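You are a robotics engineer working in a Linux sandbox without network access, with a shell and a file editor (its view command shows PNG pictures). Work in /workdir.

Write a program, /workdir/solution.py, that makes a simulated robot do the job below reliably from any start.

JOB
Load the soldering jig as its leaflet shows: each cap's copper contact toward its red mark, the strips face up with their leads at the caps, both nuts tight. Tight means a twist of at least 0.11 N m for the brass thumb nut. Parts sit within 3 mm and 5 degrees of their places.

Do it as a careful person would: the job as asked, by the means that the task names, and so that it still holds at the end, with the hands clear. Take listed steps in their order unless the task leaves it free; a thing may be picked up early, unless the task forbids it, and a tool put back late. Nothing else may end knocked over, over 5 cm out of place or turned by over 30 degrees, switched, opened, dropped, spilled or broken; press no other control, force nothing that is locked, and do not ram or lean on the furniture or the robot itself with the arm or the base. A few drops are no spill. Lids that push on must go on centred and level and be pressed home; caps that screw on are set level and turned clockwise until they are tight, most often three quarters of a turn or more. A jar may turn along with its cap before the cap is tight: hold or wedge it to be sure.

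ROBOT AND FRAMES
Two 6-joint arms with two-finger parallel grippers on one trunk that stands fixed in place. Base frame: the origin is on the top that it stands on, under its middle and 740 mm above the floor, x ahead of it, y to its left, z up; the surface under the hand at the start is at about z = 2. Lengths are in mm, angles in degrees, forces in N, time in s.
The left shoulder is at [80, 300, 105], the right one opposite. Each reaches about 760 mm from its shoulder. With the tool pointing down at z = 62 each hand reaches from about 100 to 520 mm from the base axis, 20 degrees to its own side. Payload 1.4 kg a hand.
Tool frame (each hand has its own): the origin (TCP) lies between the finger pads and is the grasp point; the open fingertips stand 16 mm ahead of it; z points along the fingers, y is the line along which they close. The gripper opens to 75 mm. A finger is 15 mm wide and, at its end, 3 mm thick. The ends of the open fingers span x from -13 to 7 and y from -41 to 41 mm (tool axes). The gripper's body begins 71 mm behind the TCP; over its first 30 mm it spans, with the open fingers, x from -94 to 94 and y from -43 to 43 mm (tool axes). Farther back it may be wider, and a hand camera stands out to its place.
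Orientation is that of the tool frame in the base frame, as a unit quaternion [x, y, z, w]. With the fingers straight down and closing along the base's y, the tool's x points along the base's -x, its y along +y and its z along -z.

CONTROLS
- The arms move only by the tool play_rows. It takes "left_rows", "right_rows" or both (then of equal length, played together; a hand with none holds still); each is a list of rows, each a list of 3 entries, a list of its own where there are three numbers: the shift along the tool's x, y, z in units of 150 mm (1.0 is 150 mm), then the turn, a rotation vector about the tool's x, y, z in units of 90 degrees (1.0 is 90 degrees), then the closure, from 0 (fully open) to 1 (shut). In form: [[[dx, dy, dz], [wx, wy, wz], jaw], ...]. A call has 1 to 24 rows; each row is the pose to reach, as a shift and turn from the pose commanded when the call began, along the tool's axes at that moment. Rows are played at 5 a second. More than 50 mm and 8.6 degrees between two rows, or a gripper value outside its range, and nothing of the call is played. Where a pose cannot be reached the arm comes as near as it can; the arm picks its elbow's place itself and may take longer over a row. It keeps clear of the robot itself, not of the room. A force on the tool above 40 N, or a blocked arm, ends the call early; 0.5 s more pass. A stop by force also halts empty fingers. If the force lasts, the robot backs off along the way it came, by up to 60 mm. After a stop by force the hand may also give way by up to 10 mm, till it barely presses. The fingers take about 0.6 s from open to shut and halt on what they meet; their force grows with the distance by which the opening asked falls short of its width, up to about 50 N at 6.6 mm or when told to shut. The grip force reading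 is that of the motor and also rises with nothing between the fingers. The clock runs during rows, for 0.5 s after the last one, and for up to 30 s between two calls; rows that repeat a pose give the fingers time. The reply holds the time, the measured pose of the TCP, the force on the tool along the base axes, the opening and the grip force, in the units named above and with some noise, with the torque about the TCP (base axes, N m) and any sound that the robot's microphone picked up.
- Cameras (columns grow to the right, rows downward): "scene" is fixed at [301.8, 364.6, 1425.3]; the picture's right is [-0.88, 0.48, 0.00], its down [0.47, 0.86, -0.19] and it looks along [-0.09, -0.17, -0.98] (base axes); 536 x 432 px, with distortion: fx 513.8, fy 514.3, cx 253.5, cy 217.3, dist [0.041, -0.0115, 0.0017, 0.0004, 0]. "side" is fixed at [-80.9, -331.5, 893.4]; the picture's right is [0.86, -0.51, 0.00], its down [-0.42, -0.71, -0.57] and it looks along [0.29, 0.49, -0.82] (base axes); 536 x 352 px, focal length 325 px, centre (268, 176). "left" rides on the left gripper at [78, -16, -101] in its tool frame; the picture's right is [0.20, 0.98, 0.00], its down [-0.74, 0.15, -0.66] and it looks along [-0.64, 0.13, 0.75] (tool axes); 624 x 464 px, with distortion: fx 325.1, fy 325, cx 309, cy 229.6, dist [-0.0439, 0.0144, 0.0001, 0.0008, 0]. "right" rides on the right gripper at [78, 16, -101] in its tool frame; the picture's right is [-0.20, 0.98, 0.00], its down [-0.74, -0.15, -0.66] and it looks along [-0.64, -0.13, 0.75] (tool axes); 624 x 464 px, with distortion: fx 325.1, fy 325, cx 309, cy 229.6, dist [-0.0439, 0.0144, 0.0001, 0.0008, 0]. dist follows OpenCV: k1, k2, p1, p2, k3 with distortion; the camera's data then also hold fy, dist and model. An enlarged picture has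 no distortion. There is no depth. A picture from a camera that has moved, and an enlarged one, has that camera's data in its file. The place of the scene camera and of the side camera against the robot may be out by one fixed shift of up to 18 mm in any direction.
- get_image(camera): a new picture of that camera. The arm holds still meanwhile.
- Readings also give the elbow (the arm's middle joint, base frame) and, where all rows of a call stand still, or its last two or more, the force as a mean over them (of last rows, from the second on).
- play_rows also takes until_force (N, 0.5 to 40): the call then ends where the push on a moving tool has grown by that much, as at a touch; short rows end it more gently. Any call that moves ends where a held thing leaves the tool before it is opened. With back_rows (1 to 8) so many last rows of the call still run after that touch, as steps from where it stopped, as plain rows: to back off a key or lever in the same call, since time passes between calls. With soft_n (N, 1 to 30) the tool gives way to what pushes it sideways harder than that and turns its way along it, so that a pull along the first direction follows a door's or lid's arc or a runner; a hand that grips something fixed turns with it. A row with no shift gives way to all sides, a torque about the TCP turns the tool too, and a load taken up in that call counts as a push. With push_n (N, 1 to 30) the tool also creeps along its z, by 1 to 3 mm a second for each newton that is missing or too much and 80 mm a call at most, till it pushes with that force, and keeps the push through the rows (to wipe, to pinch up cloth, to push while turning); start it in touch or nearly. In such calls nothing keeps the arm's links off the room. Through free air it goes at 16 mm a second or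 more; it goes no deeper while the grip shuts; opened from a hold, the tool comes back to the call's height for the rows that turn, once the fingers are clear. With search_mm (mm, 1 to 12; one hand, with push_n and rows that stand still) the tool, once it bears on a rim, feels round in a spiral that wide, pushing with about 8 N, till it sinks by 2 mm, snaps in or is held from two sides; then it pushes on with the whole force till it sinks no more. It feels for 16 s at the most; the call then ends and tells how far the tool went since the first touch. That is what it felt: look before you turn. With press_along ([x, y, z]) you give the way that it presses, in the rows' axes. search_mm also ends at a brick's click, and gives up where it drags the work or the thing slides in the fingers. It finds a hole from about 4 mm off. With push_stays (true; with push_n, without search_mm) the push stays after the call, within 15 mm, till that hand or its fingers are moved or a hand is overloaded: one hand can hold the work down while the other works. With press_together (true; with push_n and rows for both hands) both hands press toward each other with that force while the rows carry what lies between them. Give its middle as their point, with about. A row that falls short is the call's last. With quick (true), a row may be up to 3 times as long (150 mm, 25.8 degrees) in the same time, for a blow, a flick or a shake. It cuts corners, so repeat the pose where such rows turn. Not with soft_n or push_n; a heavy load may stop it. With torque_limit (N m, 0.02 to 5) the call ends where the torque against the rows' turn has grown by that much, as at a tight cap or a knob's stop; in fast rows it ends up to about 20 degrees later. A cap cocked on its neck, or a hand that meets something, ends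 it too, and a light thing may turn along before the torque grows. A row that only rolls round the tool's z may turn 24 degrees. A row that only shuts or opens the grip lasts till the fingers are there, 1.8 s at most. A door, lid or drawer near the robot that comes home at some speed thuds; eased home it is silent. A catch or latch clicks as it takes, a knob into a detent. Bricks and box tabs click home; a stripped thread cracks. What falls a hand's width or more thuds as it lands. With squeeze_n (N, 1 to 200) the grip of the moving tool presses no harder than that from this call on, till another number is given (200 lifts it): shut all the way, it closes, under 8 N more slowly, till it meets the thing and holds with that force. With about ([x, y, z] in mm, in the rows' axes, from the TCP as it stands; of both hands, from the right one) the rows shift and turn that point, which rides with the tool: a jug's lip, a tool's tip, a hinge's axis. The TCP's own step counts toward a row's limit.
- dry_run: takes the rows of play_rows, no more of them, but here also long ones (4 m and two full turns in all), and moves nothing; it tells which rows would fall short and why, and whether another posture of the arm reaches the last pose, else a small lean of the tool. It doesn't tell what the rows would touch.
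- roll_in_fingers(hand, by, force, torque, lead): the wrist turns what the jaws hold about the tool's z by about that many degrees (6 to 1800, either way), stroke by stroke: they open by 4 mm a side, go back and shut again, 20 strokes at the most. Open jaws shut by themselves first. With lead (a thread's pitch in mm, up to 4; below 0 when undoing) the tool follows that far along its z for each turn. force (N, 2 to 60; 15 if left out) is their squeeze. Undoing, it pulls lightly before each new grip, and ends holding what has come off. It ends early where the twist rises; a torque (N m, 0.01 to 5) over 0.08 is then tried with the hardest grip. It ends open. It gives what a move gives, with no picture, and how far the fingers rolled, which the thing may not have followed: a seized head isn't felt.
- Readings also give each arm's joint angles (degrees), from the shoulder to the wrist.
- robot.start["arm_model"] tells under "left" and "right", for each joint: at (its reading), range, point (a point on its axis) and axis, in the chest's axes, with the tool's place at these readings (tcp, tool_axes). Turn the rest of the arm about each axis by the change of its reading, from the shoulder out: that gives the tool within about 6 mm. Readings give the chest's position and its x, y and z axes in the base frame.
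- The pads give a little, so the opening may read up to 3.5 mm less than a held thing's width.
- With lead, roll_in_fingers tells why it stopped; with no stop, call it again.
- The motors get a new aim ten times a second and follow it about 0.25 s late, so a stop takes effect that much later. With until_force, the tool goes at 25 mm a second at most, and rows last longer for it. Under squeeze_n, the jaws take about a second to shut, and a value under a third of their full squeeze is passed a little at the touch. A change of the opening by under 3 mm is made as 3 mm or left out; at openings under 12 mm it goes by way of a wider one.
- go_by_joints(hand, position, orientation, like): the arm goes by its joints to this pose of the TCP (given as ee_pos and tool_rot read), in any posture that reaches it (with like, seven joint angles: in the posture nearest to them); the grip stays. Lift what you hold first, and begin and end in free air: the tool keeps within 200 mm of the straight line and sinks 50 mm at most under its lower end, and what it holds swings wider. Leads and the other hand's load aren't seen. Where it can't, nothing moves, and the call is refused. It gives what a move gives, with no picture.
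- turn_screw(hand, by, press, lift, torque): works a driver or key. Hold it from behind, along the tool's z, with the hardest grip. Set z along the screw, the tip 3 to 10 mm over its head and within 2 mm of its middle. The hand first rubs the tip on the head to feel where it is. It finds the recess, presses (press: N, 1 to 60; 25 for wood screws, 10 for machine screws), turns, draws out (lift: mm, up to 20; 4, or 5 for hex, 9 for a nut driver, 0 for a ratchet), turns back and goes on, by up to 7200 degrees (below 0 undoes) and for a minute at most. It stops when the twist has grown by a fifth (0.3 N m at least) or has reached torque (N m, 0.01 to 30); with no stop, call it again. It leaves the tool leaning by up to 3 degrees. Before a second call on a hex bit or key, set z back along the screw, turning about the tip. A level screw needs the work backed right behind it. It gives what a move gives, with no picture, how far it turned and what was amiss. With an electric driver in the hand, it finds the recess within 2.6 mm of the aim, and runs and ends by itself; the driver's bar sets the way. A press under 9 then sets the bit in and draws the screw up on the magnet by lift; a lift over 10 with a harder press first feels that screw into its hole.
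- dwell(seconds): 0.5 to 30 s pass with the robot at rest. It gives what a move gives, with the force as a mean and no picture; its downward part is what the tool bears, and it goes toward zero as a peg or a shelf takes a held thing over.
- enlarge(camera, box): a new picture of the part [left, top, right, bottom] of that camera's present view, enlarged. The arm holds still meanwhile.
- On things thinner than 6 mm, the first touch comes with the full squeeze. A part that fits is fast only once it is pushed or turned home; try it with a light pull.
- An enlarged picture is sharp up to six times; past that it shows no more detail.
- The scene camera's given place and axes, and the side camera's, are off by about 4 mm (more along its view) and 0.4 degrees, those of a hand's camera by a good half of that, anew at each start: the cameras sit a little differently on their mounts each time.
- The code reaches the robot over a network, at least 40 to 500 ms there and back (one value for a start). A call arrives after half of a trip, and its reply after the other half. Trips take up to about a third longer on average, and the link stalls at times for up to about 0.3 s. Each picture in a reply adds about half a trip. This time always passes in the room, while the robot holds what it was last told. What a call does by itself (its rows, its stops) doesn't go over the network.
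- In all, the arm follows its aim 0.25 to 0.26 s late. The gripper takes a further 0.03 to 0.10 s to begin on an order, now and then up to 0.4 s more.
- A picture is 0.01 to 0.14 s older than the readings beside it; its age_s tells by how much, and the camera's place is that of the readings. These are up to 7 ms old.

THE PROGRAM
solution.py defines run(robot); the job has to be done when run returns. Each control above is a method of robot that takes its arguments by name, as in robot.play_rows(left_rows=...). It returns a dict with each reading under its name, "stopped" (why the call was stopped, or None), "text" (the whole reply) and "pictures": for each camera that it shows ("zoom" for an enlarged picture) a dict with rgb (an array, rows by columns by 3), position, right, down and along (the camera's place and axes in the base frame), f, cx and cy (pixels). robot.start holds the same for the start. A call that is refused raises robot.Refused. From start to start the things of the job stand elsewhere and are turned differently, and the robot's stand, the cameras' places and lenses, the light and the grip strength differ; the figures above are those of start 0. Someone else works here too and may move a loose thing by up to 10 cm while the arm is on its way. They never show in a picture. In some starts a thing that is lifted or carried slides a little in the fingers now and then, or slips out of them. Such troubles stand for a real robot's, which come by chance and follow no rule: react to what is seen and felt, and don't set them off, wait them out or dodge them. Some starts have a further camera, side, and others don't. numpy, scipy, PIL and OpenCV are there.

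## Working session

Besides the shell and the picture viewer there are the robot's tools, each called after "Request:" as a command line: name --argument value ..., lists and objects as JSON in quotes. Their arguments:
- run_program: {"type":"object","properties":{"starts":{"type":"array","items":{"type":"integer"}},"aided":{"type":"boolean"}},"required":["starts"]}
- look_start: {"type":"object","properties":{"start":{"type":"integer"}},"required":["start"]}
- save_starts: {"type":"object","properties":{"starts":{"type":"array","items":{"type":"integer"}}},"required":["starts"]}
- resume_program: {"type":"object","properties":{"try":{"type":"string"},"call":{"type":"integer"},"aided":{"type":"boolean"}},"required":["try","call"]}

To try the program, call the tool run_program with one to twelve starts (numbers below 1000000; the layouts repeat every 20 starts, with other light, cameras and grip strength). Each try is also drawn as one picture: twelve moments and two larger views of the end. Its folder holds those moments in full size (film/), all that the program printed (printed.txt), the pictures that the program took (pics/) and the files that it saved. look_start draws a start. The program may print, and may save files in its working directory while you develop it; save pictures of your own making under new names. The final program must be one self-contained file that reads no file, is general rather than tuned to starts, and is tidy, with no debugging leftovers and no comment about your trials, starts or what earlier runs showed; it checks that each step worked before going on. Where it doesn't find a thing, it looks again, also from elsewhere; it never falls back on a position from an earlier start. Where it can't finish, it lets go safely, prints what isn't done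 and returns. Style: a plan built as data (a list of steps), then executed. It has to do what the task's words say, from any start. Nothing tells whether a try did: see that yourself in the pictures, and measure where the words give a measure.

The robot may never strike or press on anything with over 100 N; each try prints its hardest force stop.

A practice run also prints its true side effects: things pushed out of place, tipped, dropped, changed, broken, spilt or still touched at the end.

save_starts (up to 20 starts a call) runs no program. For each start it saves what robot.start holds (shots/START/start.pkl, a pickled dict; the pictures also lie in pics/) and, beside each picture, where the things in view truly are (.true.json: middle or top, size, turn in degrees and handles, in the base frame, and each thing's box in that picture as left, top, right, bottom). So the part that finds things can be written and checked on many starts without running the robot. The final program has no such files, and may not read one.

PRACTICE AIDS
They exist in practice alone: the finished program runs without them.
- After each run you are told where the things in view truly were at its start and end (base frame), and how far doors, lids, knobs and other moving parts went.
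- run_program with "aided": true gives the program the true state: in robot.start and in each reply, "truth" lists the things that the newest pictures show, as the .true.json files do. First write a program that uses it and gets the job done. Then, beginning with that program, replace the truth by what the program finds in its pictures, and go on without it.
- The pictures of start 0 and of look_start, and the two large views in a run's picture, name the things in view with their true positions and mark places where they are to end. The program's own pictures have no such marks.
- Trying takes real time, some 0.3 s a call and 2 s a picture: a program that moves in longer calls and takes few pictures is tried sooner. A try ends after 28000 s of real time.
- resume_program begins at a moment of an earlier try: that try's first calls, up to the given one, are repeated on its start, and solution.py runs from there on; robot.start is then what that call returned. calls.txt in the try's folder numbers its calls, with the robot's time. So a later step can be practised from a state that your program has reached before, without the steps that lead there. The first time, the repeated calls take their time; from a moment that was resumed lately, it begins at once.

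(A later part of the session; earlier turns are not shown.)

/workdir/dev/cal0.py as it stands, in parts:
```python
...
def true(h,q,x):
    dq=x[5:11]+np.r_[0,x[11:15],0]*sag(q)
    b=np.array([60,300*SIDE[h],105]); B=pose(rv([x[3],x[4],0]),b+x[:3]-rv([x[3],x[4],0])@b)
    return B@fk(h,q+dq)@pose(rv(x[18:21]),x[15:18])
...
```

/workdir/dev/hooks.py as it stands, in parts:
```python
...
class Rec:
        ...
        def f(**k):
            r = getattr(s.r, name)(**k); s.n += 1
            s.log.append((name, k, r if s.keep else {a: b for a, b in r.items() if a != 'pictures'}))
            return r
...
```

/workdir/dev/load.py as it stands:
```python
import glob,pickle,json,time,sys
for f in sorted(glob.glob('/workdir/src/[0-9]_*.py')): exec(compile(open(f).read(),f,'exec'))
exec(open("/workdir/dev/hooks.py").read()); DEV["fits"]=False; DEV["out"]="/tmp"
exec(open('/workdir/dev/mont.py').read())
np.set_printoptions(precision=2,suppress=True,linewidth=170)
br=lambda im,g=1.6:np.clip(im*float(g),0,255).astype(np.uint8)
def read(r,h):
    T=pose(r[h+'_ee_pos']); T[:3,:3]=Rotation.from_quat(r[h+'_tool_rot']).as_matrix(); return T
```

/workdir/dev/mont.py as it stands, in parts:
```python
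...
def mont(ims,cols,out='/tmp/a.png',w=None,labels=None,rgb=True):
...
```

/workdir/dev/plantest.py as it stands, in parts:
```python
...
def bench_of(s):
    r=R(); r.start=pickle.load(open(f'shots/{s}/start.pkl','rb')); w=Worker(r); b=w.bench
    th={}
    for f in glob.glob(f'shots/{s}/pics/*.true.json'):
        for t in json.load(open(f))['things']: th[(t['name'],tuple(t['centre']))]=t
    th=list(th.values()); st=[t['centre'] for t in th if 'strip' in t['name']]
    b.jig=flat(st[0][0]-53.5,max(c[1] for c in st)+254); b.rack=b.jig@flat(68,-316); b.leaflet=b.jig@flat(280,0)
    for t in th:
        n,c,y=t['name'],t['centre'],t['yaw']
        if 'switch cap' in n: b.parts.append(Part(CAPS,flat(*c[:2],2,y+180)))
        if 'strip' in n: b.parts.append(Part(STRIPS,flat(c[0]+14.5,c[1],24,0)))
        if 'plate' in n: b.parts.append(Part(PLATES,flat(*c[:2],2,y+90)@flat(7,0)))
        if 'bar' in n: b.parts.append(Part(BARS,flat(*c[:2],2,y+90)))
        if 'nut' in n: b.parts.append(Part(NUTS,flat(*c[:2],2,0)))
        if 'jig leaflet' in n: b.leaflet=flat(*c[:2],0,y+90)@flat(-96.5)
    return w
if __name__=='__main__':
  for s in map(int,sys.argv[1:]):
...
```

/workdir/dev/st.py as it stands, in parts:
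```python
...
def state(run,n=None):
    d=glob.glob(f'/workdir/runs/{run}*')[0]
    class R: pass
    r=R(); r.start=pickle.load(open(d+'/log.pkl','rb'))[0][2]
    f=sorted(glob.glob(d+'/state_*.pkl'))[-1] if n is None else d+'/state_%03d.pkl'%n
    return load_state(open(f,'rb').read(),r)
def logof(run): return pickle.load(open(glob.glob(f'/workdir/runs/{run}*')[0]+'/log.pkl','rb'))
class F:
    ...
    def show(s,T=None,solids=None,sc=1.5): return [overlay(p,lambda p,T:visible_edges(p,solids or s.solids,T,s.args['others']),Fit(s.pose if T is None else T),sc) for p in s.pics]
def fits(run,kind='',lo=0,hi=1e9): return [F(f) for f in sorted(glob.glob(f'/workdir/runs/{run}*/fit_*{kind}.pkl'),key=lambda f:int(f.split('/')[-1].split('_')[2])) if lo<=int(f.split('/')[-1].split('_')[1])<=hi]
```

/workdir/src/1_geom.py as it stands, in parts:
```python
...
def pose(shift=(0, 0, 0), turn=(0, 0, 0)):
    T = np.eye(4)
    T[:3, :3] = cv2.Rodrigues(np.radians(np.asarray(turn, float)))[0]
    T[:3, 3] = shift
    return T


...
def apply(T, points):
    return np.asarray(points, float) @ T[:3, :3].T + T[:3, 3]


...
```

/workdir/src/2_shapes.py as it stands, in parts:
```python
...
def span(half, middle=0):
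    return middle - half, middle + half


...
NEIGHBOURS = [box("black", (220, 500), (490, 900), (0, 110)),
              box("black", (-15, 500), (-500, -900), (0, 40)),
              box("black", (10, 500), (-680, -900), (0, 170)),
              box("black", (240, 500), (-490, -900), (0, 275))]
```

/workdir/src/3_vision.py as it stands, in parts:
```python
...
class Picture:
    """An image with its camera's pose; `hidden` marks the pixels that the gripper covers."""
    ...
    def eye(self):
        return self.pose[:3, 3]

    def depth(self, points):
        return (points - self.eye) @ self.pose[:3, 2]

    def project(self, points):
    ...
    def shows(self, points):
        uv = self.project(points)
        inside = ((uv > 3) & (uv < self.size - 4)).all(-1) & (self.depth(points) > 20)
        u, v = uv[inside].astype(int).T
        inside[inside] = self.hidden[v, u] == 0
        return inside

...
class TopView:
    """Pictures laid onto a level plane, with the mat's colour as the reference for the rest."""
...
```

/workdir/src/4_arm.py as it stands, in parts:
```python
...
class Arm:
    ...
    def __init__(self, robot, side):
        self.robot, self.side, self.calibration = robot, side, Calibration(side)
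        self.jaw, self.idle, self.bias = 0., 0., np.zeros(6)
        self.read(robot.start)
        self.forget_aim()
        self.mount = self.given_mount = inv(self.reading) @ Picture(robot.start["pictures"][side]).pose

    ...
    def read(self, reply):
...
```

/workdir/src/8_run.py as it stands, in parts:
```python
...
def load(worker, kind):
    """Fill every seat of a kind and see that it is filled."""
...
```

```bash
cd /workdir && export OPENBLAS_NUM_THREADS=1; grep -v "route\|down \|spotted" runs/026_start1/notes.txt | awk '/move cap 0/{f=1} f' | head -22 | cut -c1-200; grep -n -B8 "TROUBLE keeper" runs/026_start1/notes.txt | cut -c1-200; python3 - <<'E'
exec(open('dev/st.py').read())
fs=fits('026_start1','CAP',60,96)+fits('026_start1','PLATE',230,285)
fs=[f for f in fs if f.pics[0].size[0]==624]
print([(f.n,round(f.share,2)) for f in fs])
mont([f.show(sc=1)[0] for f in fs[:9]],3,w=560,labels=[f.n for f in fs])
E
```

```text
[59   64] move cap 0 left 1.41 [407.34 417.67   2.83] 26 0.0 True
[62   69]     looked cap [-1.78  1.28  0.74] [-0.05  0.07  0.18] 0.72 92
[65   71]     looked cap [-0.69  1.22 -0.38] [-0.08 -0.09 -0.07] 0.79 196
[67   74]       settle [-5.36 -3.99  0.99] [-0.06  1.58  0.03]
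[68   77]       settle [-5.01 -3.57  0.47] [ 0.    1.35 -0.07]
[69   79]       settle [-3.54 -2.07  0.4 ] [ 0.02  0.88 -0.06]
[70   80]     at grasp [ 3.42  0.47 -4.12] [-0.21  0.82 -0.2 ] [-3.73 -3.34  9.74]
[70   80] TROUBLE cap the fingers met something beside the cap
[86   94] == checkpoint 86 cap
[86   95] move cap 0 left 1.35 [407.34 417.68   2.83] 26 0.0 True
[89   99]     looked cap [-2.25  2.91 -0.19] [-0.02 -0.02  1.3 ] 0.79 103
[92  101]     looked cap [-0.08  0.14  0.27] [-0.04 -0.14 -0.88] 0.75 184
[94  104]       settle [-0.69 -1.62  0.15] [-0.03  0.16  0.08]
[95  106]       settle [-1.55 -0.09  0.5 ] [-0.11  0.49 -0.18]
[96  109]       settle [-0.96  0.02 -0.42] [ 0.1   0.18 -0.03]
[97  110]     at grasp [ 0.2   0.4  -2.42] [-0.23 -0.38 -0.04] [-1.27 -1.66  9.08]
[98  112]     gripped 25.5 30.6 [ 1.92 -0.09 -1.73] [-0.05  0.27 -0.03]
[103  125]     jig seen [ 0.43 -0.43 -0.29] [ 0.38 -0.08  0.05] 0.82 424
[104  125]     held [-0.03  0.08  0.42] [ 0.05 -0.45  0.31] 0.57 124
[105  128]       settle [ 1.93 -3.12 -1.17] [-0.61  0.3   0.03]
[106  130]       settle [ 2.59 -4.3   1.06] [-0.84  0.42 -0.08]
[107  132]       settle [ 2.2  -2.09  0.97] [-0.39  0.3   0.03]
188-[255  342] == checkpoint 255 set the caps in their pockets
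189-[255  342] # lay the keeper plate on its pins
190-[255  342] move keeper plate 0 left 0.0 [381.32 215.76   2.12] 59.2 0.0 True
191-[256  342]     route 25.84 None 45
192-[258  346]     looked keeper plate [17.73 10.42  3.07] [-0.25 -0.05 -0.3 ] 0.6 272
193-[260  347]     looked keeper plate [0.21 0.85 0.26] [-0.35 -0.09 -0.05] 0.58 293
194-[262  349]       settle [ 0.55 -0.13  0.09] [0.18 0.1  0.16]
195-[263  351]     at grasp [ 0.36  4.54 -9.03] [-0.7   0.51  0.29] [ 2.1   6.75 27.26]
196:[263  351] TROUBLE keeper plate the fingers met something beside the keeper plate
[(62, 0.72), (65, 0.79), (89, 0.79), (92, 0.75), (258, 0.6), (260, 0.58), (279, 0.93), (281, 0.85)]
```

View /tmp/a.png

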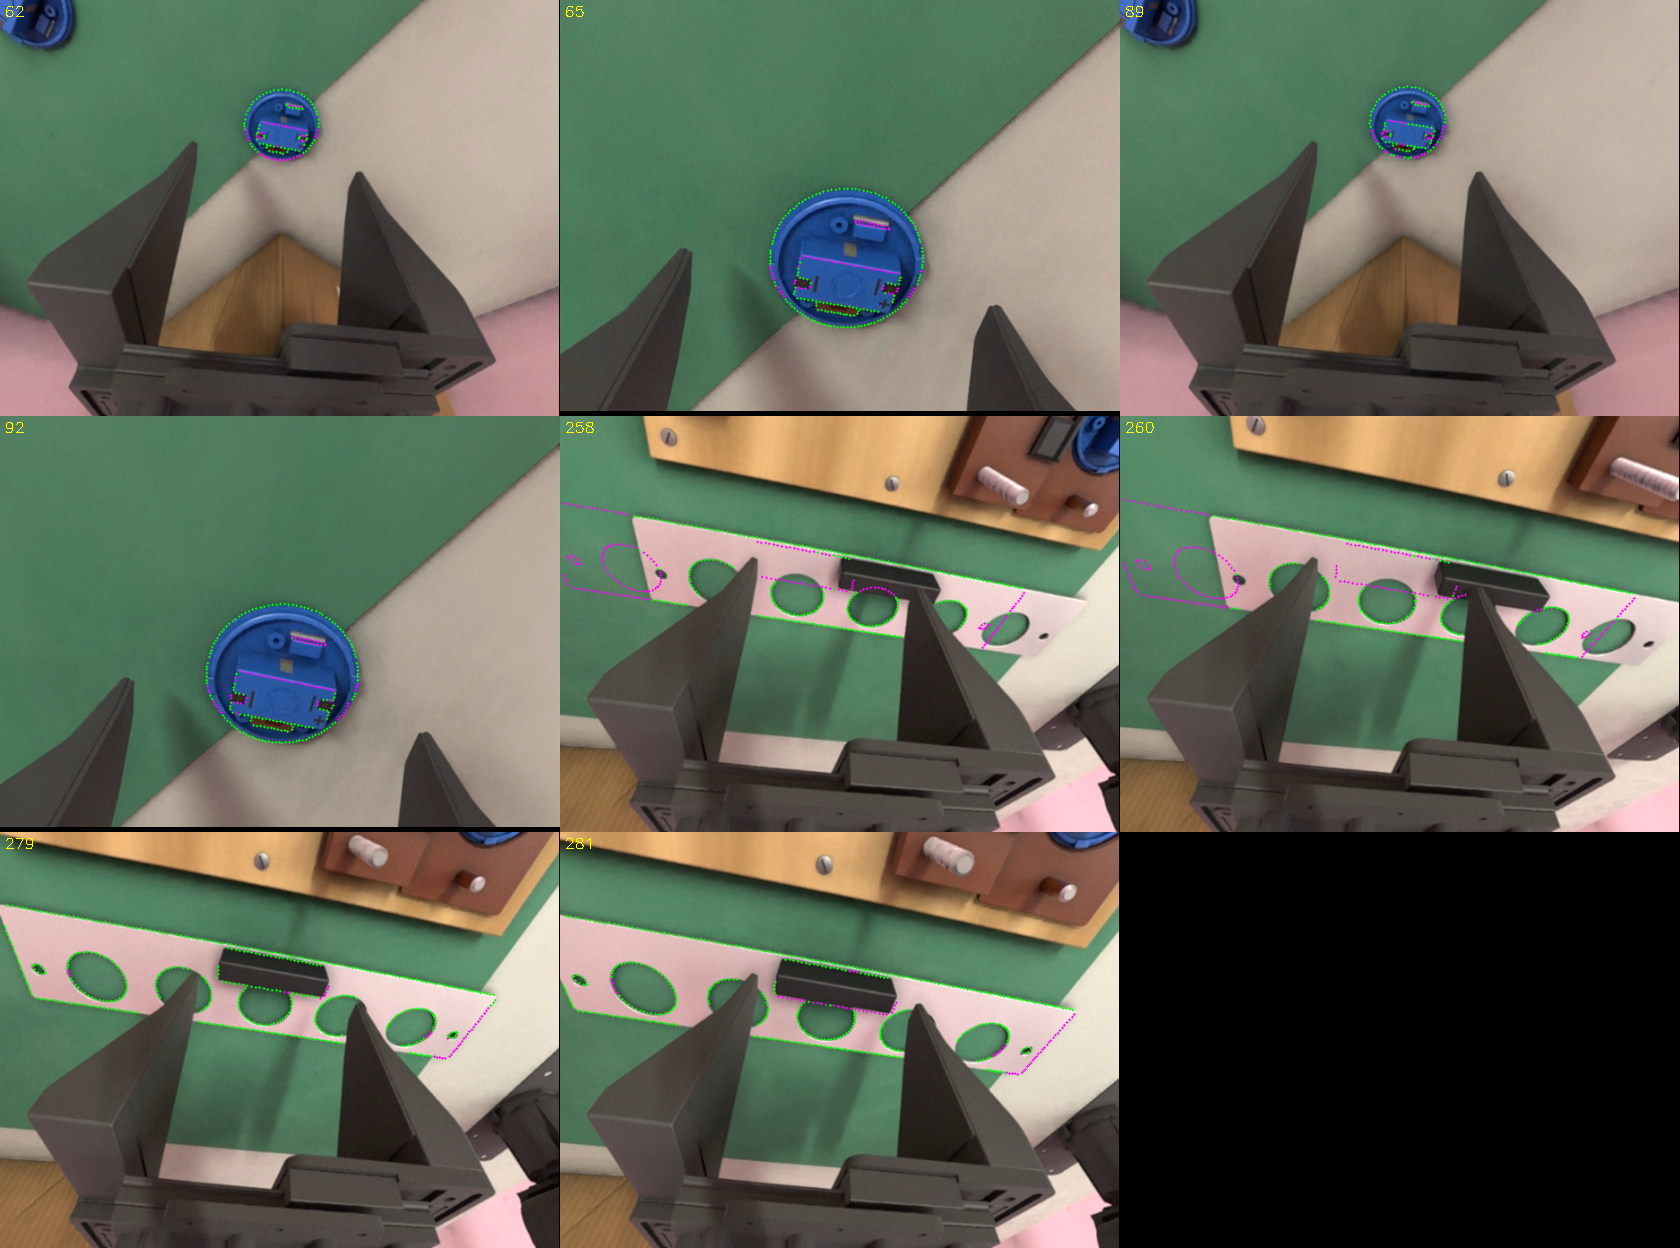

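```bash
cd /workdir && export OPENBLAS_NUM_THREADS=1; python3 - <<'E'
exec(open('dev/plantest.py').read().split("if __name__")[0])
def drawbox(im,p,s,T,c,sc):
    x=span(s.half[0],s.centre[0]); y=span(s.half[1],s.centre[1])
    P=[(x[i],y[j],s.z[k]) for i in (0,1) for j in (0,1) for k in (0,1)]
    for a in range(8):
        for b in (1,2,4):
            if a&b: continue
            X=apply(T,np.linspace(P[a],P[a|b],30)); ok=p.depth(X)>30; uv=p.project(X)[ok]
            if len(uv)>1: cv2.polylines(im,[((uv+.5)*sc-.5).round().astype(np.int32)],False,c,1)
ims=[]
for s in (1,4,7):
    w=bench_of(s); st=w.robot.start
    for cam in ('scene','side'):
        if cam not in st['pictures']: continue
        p=Picture(st['pictures'][cam]); im=cv2.resize(br(p.rgb,1.2),None,fx=1.6,fy=1.6,interpolation=cv2.INTER_CUBIC)
        for so in NEIGHBOURS: drawbox(im,p,so,w.bench.jig,(0,255,255),1.6)
        ims.append(im)
mont(ims[:4],2)
E
```

```text
(no output)
```

View /tmp/a.png

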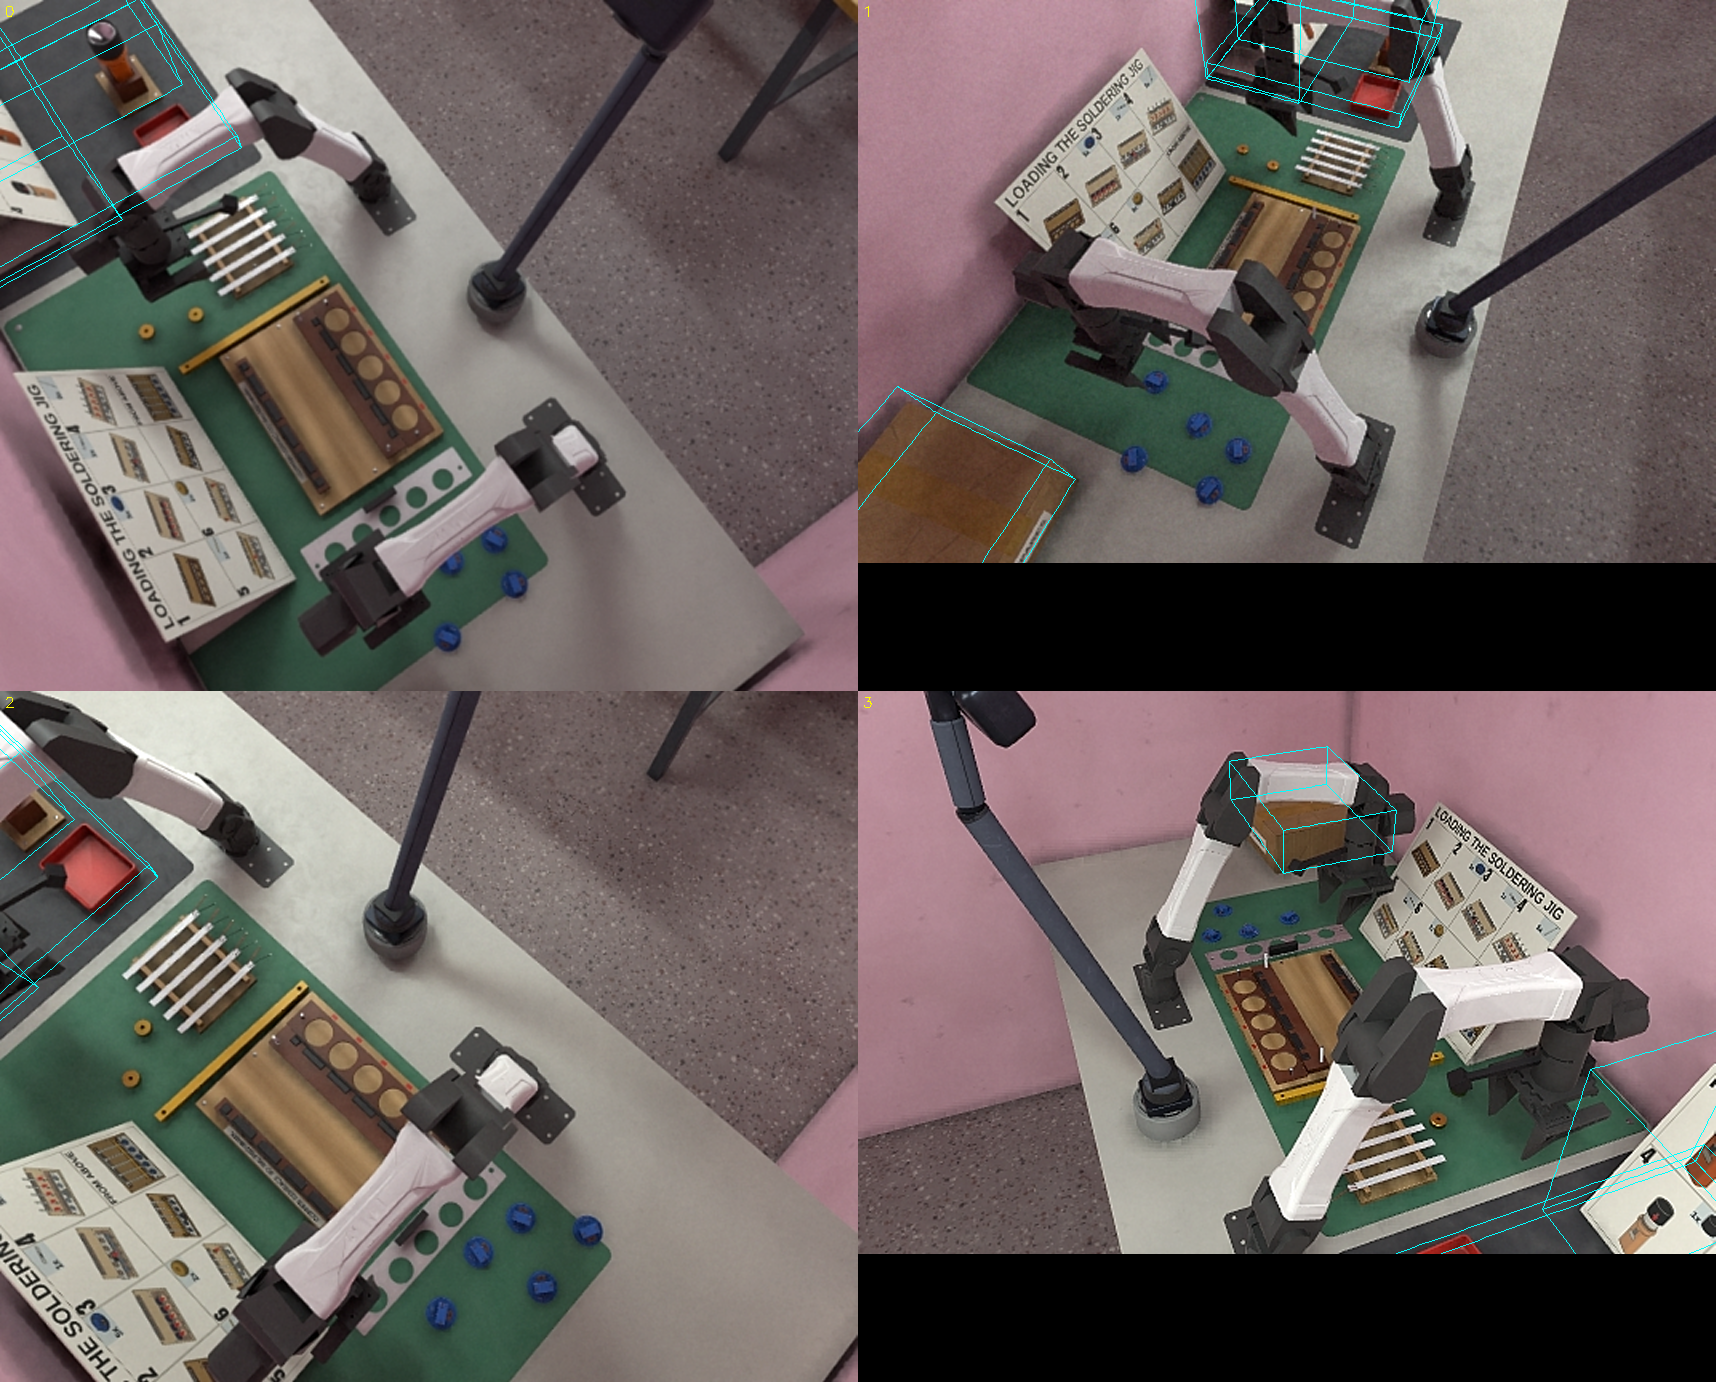

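```bash
cd /workdir && export OPENBLAS_NUM_THREADS=1; python3 - <<'E'
exec(open('dev/st.py').read())
w=state('026_start1',59); jig=w.bench.jig; a=w.arms[0]
fs=fits('026_start1','CAP',62,62)+fits('026_start1','CAP',89,89)
p=fs[0].pics[0]
def ground(p,u,v,z=0):
    xy=cv2.undistortPoints(np.float32([[[u,v]]]),np.array([[p.focal[0],0,p.middle[0]],[0,p.focal[1],p.middle[1]],[0,0,1]]),np.array(p.dist,float))[0,0]
    d=p.pose[:3,:3]@np.r_[xy,1]; return p.eye+d*(z-p.eye[2])/d[2]
print(jig[:3,3]); 
for uv in ((313,262),(200,360),(370,297)): print(apply(inv(jig),ground(p,*uv)))
L=logof('026_start1')
for n in (67,68,69,70,94,95,96,97):
    a.read(L[n][2]); H=inv(jig)@a.hand
    print(n,H[:3,3],a.force,a.torque,'corner in hand',apply(inv(H),[(220,490,110)]))
# all hand-camera pictures that look toward the carton
ims=[]
for f in fits('026_start1','',30,260)+fits('026_start4','',30,260):
    for p in f.pics:
        if p.size[0]==624 and p.focal[0]<400:
            j=jig if 'start1' in f.f else state('026_start4',65).bench.jig
            if p.shows(apply(j,[(220,490,110)]))[0]:
                im=br(p.rgb,1.2).copy()
                for A,B in (((220,490,0),(220,490,110)),((220,490,110),(500,490,110)),((220,490,110),(220,900,110)),((220,490,0),(500,490,0)),((220,490,0),(220,900,0))):
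                    X=apply(j,np.linspace(A,B,30)); X=X[p.shows(X)]
                    for u,v in p.project(X): cv2.circle(im,(int(u),int(v)),1,(0,255,255),-1)
                ims.append(im)
print(len(ims))
st=pickle.load(open('shots/4/start.pkl','rb')); ims=ims[:3]+[cv2.resize(br(st['pictures']['side']['rgb'][180:300,350:510],1.8),(624,464),interpolation=cv2.INTER_CUBIC)]
mont(ims,2)
E
```

```text
[274.32  -7.91   0.  ]
[203.48 490.44   0.  ]
[385.77 509.94   0.  ]
[200.9  550.92   0.  ]
67 [130.23 423.21  19.25] [ 0.5 -0.8  0.2] [ 0.04 -0.03  0.04] corner in hand [[-108.41    8.22  -94.52]]
68 [130.59 423.63  18.73] [ 1.1 -0.8  1.6] [ 0.14 -0.16  0.02] corner in hand [[-108.25    7.76  -94.61]]
69 [132.08 425.11  18.65] [-3.5 -2.5 -1.7] [ 0.06 -0.03 -0.03] corner in hand [[-106.97    7.31  -93.74]]
70 [132.51 425.71  12.73] [-3.73 -3.34  9.74] [ 0.79 -0.94 -0.01] corner in hand [[-106.28    7.14  -99.51]]
94 [135.09 426.09  18.14] [2.8 0.8 0.4] [ 0.06 -0.09  0.03] corner in hand [[-105.1     7.76  -92.88]]
95 [134.24 427.62  18.48] [-6.1 -3.  -1.5] [ 0.06 -0.02 -0.02] corner in hand [[-104.49    5.66  -93.11]]
96 [134.84 427.73  17.56] [-3.6 -2.7 -1.2] [ 0.02 -0.06  0.03] corner in hand [[-104.41    5.83  -93.5 ]]
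97 [135.42 427.94  10.76] [-1.27 -1.66  9.08] [ 0.7  -0.83  0.07] corner in hand [[-104.71    6.48  -99.24]]
0
```

View /tmp/a.png

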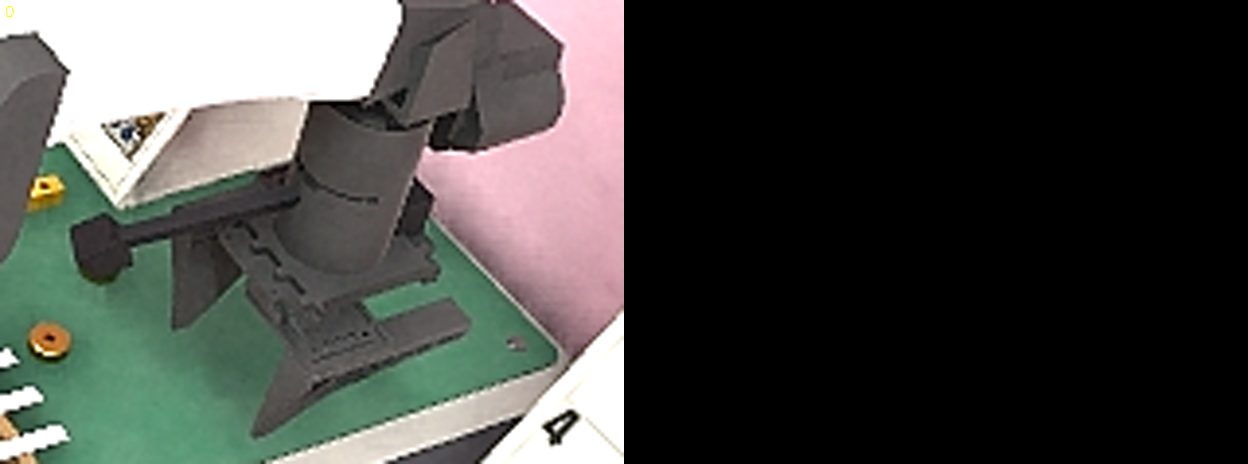

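```bash
cd /workdir && export OPENBLAS_NUM_THREADS=1; python3 - <<'E'
exec(open('dev/plantest.py').read().split("if __name__")[0])
import collections
D=collections.defaultdict(list)
for s in range(20):
    w=bench_of(s); j=w.bench.jig[:3,3]; th={}
    for f in glob.glob(f'shots/{s}/pics/*.true.json'):
        for t in json.load(open(f))['things']: th[(t['name'],tuple(t['centre']))]=t
    for t in th.values():
        if not any(k in t['name'] for k in ('switch cap','strip','plate','bar','nut')): D[t['name']].append((s,*(np.array(t['centre'])-j).round(),t['yaw'],t.get('size')))
for k,v in D.items():
    print(k,len(v),v[0][-1]); print('   ',[(x[0],int(x[1]),int(x[2]),int(x[4])) for x in v])
ims=[]
for s in range(20):
    w=bench_of(s); st=w.robot.start
    for cam in ('side','scene'):
        if cam not in st['pictures']: continue
        p=Picture(st['pictures'][cam]); 
        if not p.shows(apply(w.bench.jig,[(203,490,0),(203,490,100),(203,560,0)])).all(): continue
        v=TopView([p],w.bench.jig,((100,500),(380,700)),0,1.5); im=np.clip((np.exp(v.log)-12)*v.known[...,None],0,255).astype(np.uint8)
        cv2.rectangle(im,(int(103/1.5),int(110/1.5)),(400,400),(0,255,255)); cv2.putText(im,f'{s} {cam}',(150,20),0,.5,(255,255,255)); ims.append(im)
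mont(ims,6)
E
```

```text
scrap tray 20 [120.0, 100.0, 28.0]
    [(0, 60, -560, -87), (1, 60, -560, -87), (2, 60, -560, -87), (3, 60, -560, -87), (4, 60, -560, -87), (5, 58, -560, -87), (6, 60, -560, -87), (7, 60, -560, -87), (8, 60, -560, -87), (9, 60, -560, -87), (10, 60, -560, -87), (11, 60, -560, -87), (12, 60, -560, -87), (13, 60, -560, -87), (14, 60, -560, -87), (15, 60, -560, -87), (16, 60, -560, -87), (17, 60, -560, -87), (18, 60, -560, -87), (19, 58, -560, -87)]
jig leaflet 13 [420.0, 193.0, 265.0]
    [(0, 340, -66, -86), (4, 378, 0, -90), (6, 378, 14, -89), (8, 374, -12, -89), (10, 378, 0, -90), (11, 378, -62, -90), (12, 382, 22, -90), (13, 378, -11, -91), (14, 374, 16, -89), (15, 376, 11, -91), (16, 376, -6, -92), (17, 370, 8, -89), (19, 378, 0, -90)]
carton of jig spares 5 [200.0, 260.0, 100.0]
    [(1, 324, 590, -87), (5, 324, 590, -87), (7, 324, 590, -87), (18, 324, 590, -87), (19, 324, 590, -87)]
reflector 2 [44.0, 44.0, 28.0]
    [(2, 70, -720, -90), (3, 70, -720, -90)]
flashlight 1 [56.0, 56.0, 118.0]
    [(9, 70, -720, -90)]
```

View /tmp/a.png

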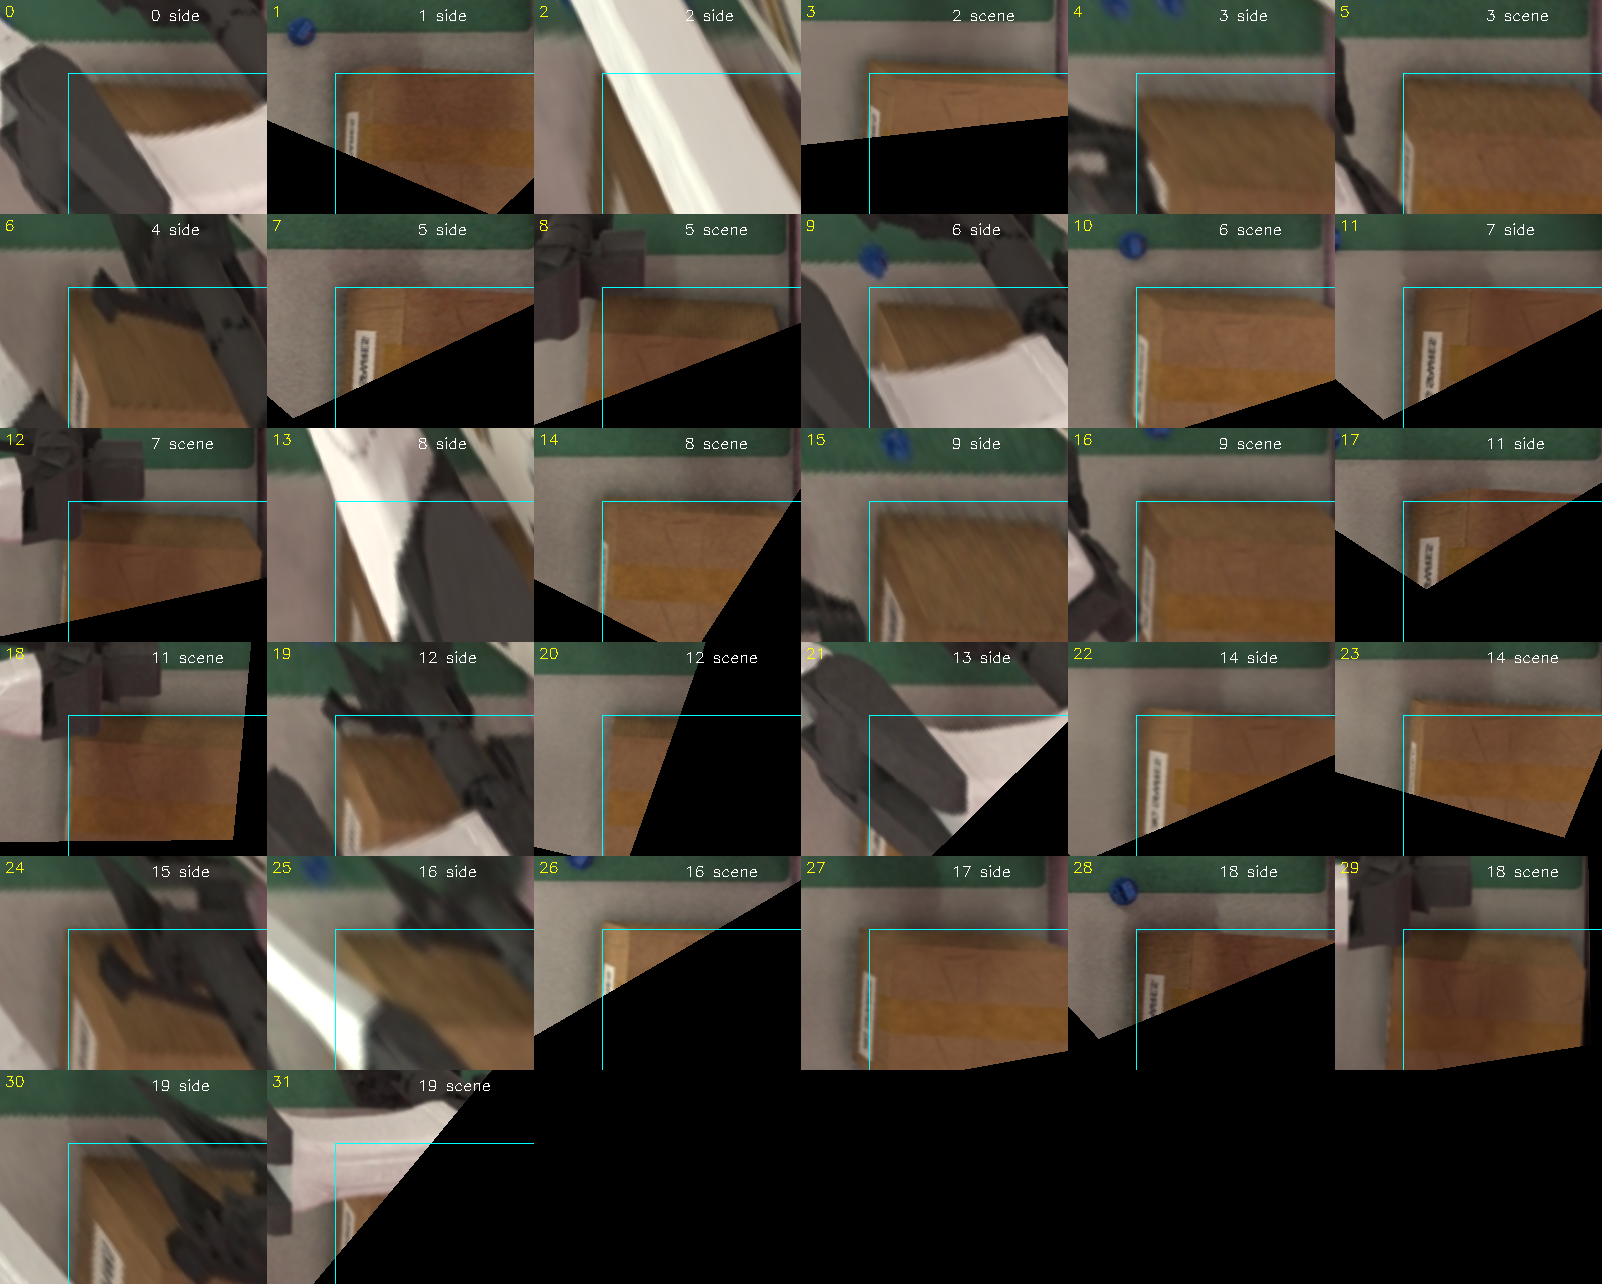

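```bash
cd /workdir && export OPENBLAS_NUM_THREADS=1; for s in 0 1 3; do echo == $s; awk '/# lay the strips/{f=1} /# lay the pressure/{f=0} f' runs/026_start$s/notes.txt | grep "move\|jig seen\|held\|rim\|entered\|inspected" | sed -e 's/  */ /g' | cut -c1-170; done | head -120
```

```text
== 0
[287 385] move strip 0 left 1.18 [ 286.59 -107.78 24.02] 10.4 0.0 True
[304 408] jig seen [0.44 1.36 0.61] [0.17 0.15 0.17] 0.9 394
[305 409] held [-0.14 -0.02 -0.2 ] [-0.03 0.46 -0.4 ] 0.97 195
[309 416] rim [-0.04 -0.23 2.36] [-0.14 -0.1 0.11] [ 2.92 -0.86 7.28]
[313 431] entered [ 0. 1. -0.] 14 [ 1.21 0.85 -0.49] [ 0.3 -0.35 0.22] [1.5 0.15 5.32] [([296.0, 243.0, 29.0], -180.0, 1, [25.0, 34.0])]
[315 433] move strip 1 left 2.29 [ 286.63 -138.87 23.98] 10.4 -0.26 True
[331 451] jig seen [-0.27 0.35 0.76] [-0.12 0.25 0.05] 0.75 566
[332 452] held [ 1.01 0.05 -1.9 ] [ 0.14 2.07 -0.31] 0.99 210
[338 461] rim [-0.52 0.52 2.28] [-0.07 0.26 0.18] [-2.17 0.64 12.88]
[342 472] entered [ 0. 1. -0.] 14 [-0.24 0.01 0.3 ] [-0.04 -0.23 0.4 ] [ 2.22 -1.41 8.76] [([294.0, 191.0, 30.0], -180.0, 1, [25.0, 35.0])]
[344 473] move strip 2 right 5.34 [ 286.51 -169.86 24.1 ] 10.4 -0.26 True
[362 495] jig seen [ 1.39 -0.89 -1.19] [-0.14 0.26 0.11] 0.74 663
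[363 496] held [ 0.45 -0.26 -0.33] [-0.1 -0.11 -0.19] 0.98 136
[369 507] rim [0.71 0.52 2.52] [ 0.07 0.02 -0.08] [2.39 5.12 4.38]
[373 522] entered [ 0.01 -1. 0. ] 14 [-1.47 0.07 2.71] [0.07 0.23 0.28] [-2.35 -4.74 6.54] [([291.0, 141.0, 34.0], -180.0, 1, [29.0, 38.0])]
[376 525] jig seen [-0.13 1.38 -0.26] [-0.23 0.82 -0.03] 0.6 520
[377 526] held [ 3.06 0.35 -3.24] [ 0.41 0.89 -0.04] 0.95 133
[387 542] rim [0.32 0.35 1.11] [ 0.14 -0.13 0.05] [1.31 3.83 8.6 ]
[407 562] move strip 2 left 0.0 [326.61 149.79 27.68] 10.4 0.0 True
[424 582] jig seen [0.74 0.41 0.53] [0.09 0.05 0.1 ] 0.92 594
[425 583] held [-0.11 -0.19 0.58] [-0.12 -0.77 -1.06] 0.99 211
[430 592] rim [0.29 0.09 1.84] [-0. 0.1 0.06] [-1.04 1.33 4.28]
[433 602] entered [-0.01 1. -0. ] 14 [ 2.11 1.44 -0.89] [ 0.31 -0.11 0.16] [ 1.96 -1.9 4.4 ] [([297.0, 140.0, 28.0], 180.0, 0, [25.0, 31.0])]
[435 604] move strip 3 right 2.12 [ 286.53 -232.03 24.08] 10.4 -0.26 True
[453 629] jig seen [ 0.86 -1.41 0.06] [-0.04 0.15 -0.13] 0.77 558
[454 629] held [-2.72 -0.14 -1.29] [ 0.03 -0.11 -0.07] 0.97 189
[458 639] rim [0.87 0.2 5.2 ] [ 0.04 -0.65 0.17] [-1.13 -3.32 9.91]
[463 662] entered [ 0. -1. 0.] 14 [ 0.14 -1.34 -0.44] [-0.06 -0.09 -0.19] [1.99 3.11 9.2 ] [([288.0, 89.0, 32.0], 180.0, 3, [26.0, 38.0])]
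[465 665] move strip 4 right 0.18 [ 286.66 -200.76 24.12] 10.4 0.0 True
== 1
[308 412] move strip 0 right 2.12 [ 346.38 -322.78 24.27] 10.4 -0.26 True
[322 430] jig seen [ 0.86 -1.09 1.5 ] [0.3 0.25 0.05] 0.8 430
[323 431] held [ 0.55 -0.12 -0.46] [0.02 0.06 0.11] 0.99 206
[327 439] rim [0.04 0.51 3.09] [ 0.07 -0.16 0.16] [2.36 3.97 5.65]
[331 452] entered [ 0.01 -1. 0. ] 14 [ 1.37 -0.86 -2.12] [-0.57 -0.14 0.1 ] [-2.14 -4.15 -0.54] [([346.0, 94.0, 28.0], 180.0, 0, [25.0, 31.0])]
[333 454] move strip 1 right 0.38 [ 345.55 -260.59 24.3 ] 10.4 0.0 True
[347 469] jig seen [ 0.84 -0.92 -0.56] [ 0.08 -0.03 -0.2 ] 0.74 482
[348 470] held [ 0.76 -0.16 -0.28] [-0.13 0.13 -0.09] 0.95 191
[351 474] rim [-0.66 1.22 2.14] [ 0.16 -0.04 0.06] [3.86 3.98 5.82]
[356 488] entered [ 0.02 -1. -0. ] 14 [ 1.97 -1.04 -1.2 ] [-0.44 -0.33 0.07] [-2.63 -2.94 -0.16] [([347.0, 42.0, 29.0], -180.0, 0, [26.0, 32.0])]
[358 490] move strip 2 right 0.0 [ 347.16 -384.72 24.25] 10.4 0.0 True
[372 509] jig seen [ 1.56 -0.5 -0.08] [ 0.12 -0.13 -0.18] 0.7 464
[373 510] held [ 0.6 -0.11 -0.38] [-0.09 0.19 0.13] 0.96 210
[377 516] rim [-0.13 1.07 1.82] [ 0.32 -0.04 -0.06] [3.09 2.13 8.79]
[382 532] entered [ 0.01 -1. 0. ] 14 [ 1.77 -1.47 -2.01] [-0.19 -0.21 0.29] [-2.79 -2.55 -0.07] [([346.0, -10.0, 28.0], -180.0, 0, [25.0, 31.0])]
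[384 534] move strip 3 right 0.0 [ 346.67 -353.73 24.32] 10.4 0.0 True
[398 551] jig seen [ 1.23 -0.5 -0.23] [-0.14 -0.14 -0.21] 0.75 402
[399 552] held [ 0.22 -0.17 0.4 ] [-0.17 0.07 -0.08] 0.97 208
[402 557] rim [-0.02 1.18 1.77] [ 0.14 -0.06 0.09] [3.41 2.31 5.75]
[407 573] entered [ 0.02 -1. -0. ] 14 [ 1.13 -1.42 -1.2 ] [-0.31 -0.1 0.09] [-0.79 -0.83 0.63] [([346.0, -62.0, 29.0], -180.0, 0, [26.0, 32.0])]
[409 575] move strip 4 right 0.0 [ 345.97 -291.77 24.25] 10.4 0.0 True
[423 589] jig seen [ 0.31 1.57 -0.22] [ 0. 0.03 -0.03] 0.84 298
[424 590] held [ 0.72 -0.02 -0.22] [-0.05 0.04 0.42] 0.97 210
[428 596] rim [0.09 0.11 1.3 ] [ 0.15 0.12 -0.03] [0.45 0.15 5.27]
[433 611] entered [-0.01 1. 0. ] 14 [ 0.39 0.42 -1.16] [-0.16 -0.35 -0.13] [2.69 1.54 6.01] [([347.0, -114.0, 28.0], -180.0, 0, [25.0, 31.0])]
[438 616] inspected strip 0 [-0.01 0.42] [-0.38 -0.3 0.01] -0.06 0.99
[439 616] inspected strip 1 [-0.05 0.45] [0. 0.25 0.01] 0.08 0.98
[440 617] inspected strip 2 [-0.01 0.31] [-0.38 -0.01 0.01] 0.12 0.98
[441 617] inspected strip 3 [-0.03 0.28] [-0.38 0.07 0.01] 0.08 0.97
[442 618] inspected strip 4 [0.01 0.33] [ 0.25 -0.21 0.02] 0.08 0.96
== 3
[233 324] move strip 0 left 2.26 [ 316.6 -113.13 24.49] 10.4 -0.26 True
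[250 347] jig seen [ 0.06 -0.03 0.74] [-0.22 0.06 0.06] 0.82 466
[251 348] held [ 0.87 0.07 -0.94] [-0.16 1. -0.48] 0.97 199
[253 352] rim [-0.44 -0.48 2.31] [-0.01 0.21 -0.12] [ 0.52 -0.16 4.79]
[256 363] entered [-0. 1. 0.] 14 [ 1.98 0.34 -1.08] [-0.18 -0.59 0.32] [-0.71 0.52 0.68] [([346.0, 244.0, 29.0], 180.0, 1, [25.0, 32.0])]
[258 365] move strip 1 left 5.5 [ 316.68 -144.2 24.43] 10.4 -0.5 True
[274 384] jig seen [-0.33 0.09 0.69] [-0.11 -0. -0.02] 0.71 717
[275 384] held [-0.91 0.23 0.16] [ 0. 0.38 -0.28] 0.89 192
[278 389] rim [-0.18 -1.37 2.05] [-0.07 -0. -0.11] [ 0.31 -0.02 7.86]
[282 403] entered [-0. 1. -0.] 14 [1.74 1.32 0.42] [-0.11 -0.14 0.7 ] [-2.56 0.54 6.96] [([344.0, 191.0, 30.0], -180.0, 1, [25.0, 35.0])]
[284 405] move strip 2 right 5.5 [ 316.78 -206.53 24.57] 10.4 -0.5 True
[301 427] jig seen [-1.01 1.55 2.17] [-0.2 -0.12 -0.03] 0.51 537
[302 428] held [-1.85 0.07 0.82] [0.25 0.42 0.27] 0.93 196
[306 434] rim [0.03 1.26 2.25] [-0.04 -0.18 -0.04] [2.03 4.25 6.24]
[311 448] entered [-0. -1. -0.] 14 [-0.12 -0.55 -0.04] [-0.15 -0.04 -0.31] [1.64 4.08 8.58] [([343.0, 141.0, 30.0], 180.0, 1, [25.0, 35.0])]
[313 449] move strip 3 right 2.12 [ 316.73 -237.56 24.63] 10.4 -0.26 True
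[328 466] jig seen [ 0.87 -0.17 2.18] [0.09 0.09 0. ] 0.64 424
[329 466] held [ 0.21 0.03 -0.4 ] [0.3 0.3 0.46] 1.0 210
[335 475] rim [-0.06 0.87 1.6 ] [ 0.16 -0.01 0.04] [2.63 3.52 7.46]
[340 489] entered [-0.01 -1. -0. ] 14 [ 0.88 -1.44 -2.17] [-0.59 -0.1 0.09] [-2.87 -3.37 1.04] [([347.0, 88.0, 28.0], 180.0, 0, [25.0, 31.0])]
[342 490] move strip 4 right 1.0 [ 316.66 -175.44 24.6 ] 10.4 0.0 True
[356 507] jig seen [ 1.04 -0.03 1.89] [-0.1 -0.22 0.04] 0.71 265
[357 508] held [-0.17 -0. -0.26] [-0.04 0.11 0.36] 0.96 200
[362 518] rim [0.84 0.16 2.33] [ 0.06 -0.09 -0.16] [4.02 3.53 6.45]
[367 536] entered [-0. -1. -0.] 14 [ 0.19 -1.33 -2.1 ] [-0.35 -0.1 0.19] [4.32 3.66 5.59] [([346.0, 36.0, 28.0], 180.0, 0, [25.0, 31.0])]
[372 542] inspected strip 1 [ 0.06 -0.18] [-2.06 -0.07 -0. ] -0.11 0.99
[373 543] inspected strip 2 [ 0.03 -0.21] [-3.13 1.15 -0. ] -0.68 1.0
[374 543] inspected strip 3 [ 0.05 -0.18] [ 0.12 -0.23 0.01] -0.04 1.0
[375 544] inspected strip 4 [ 0.08 -0.11] [-0.38 -0.86 0.02] -0.0 1.0
[376 545] inspected strip 0 [-0.01 -0.22] [-0.43 -0.11 0.01] -0.03 0.99
[376 545] move strip 1 left 0.0 [351.51 193.96 25. ] 10.4 0.0 True
[390 562] jig seen [0.64 0.54 0.51] [-0.01 0.01 0.07] 0.79 449
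[391 562] held [ 0.54 -0.01 -0.16] [-0.07 2.87 -0.08] 0.98 204
[396 573] rim [-0.75 -0.38 2.13] [-0.12 0.04 -0. ] [0.06 0.9 8.7 ]
[401 589] entered [-0. 1. -0.] 14 [ 1.3 1.32 -1.13] [ 0.23 -0.45 0. ] [ 2.98 -1.36 5.71] [([346.0, 192.0, 28.0], 180.0, 0, [25.0, 31.0])]
[403 591] move strip 2 left 0.0 [350.52 143.18 25. ] 10.4 0.0 True
[419 607] jig seen [0.58 0.65 0.26] [ 0.01 -0.03 0.03] 0.76 511
[420 607] held [ 0.62 -0.07 -0.31] [-0.12 2.87 -0.1 ] 0.99 205
[425 616] rim [-0.52 -0.06 2.55] [0.05 0.1 0.07] [-0.75 0.76 6.18]
[430 631] entered [-0. 1. -0.] 14 [ 1.71 0.83 -1.54] [ 0.11 -0.46 0.18] [ 0.73 -0.3 5.67] [([346.0, 140.0, 28.0], 180.0, 0, [25.0, 31.0])]
[435 637] inspected strip 1 [ 0.05 -0.19] [-0.43 -0.27 0.01] -0.01 0.99
[436 638] inspected strip 2 [ 0.04 -0.22] [-0.3 -0.23 0.02] -0.06 0.99
[437 638] inspected strip 3 [ 0.05 -0.22] [ 0.09 -0.18 0.01] -0.04 1.0
[438 639] inspected strip 4 [ 0.07 -0.22] [-0.41 -0.76 0.02] -0.01 1.0
[439 639] inspected strip 0 [-0.01 -0.23] [-0.4 -0.1 0.01] -0.03 0.99
```

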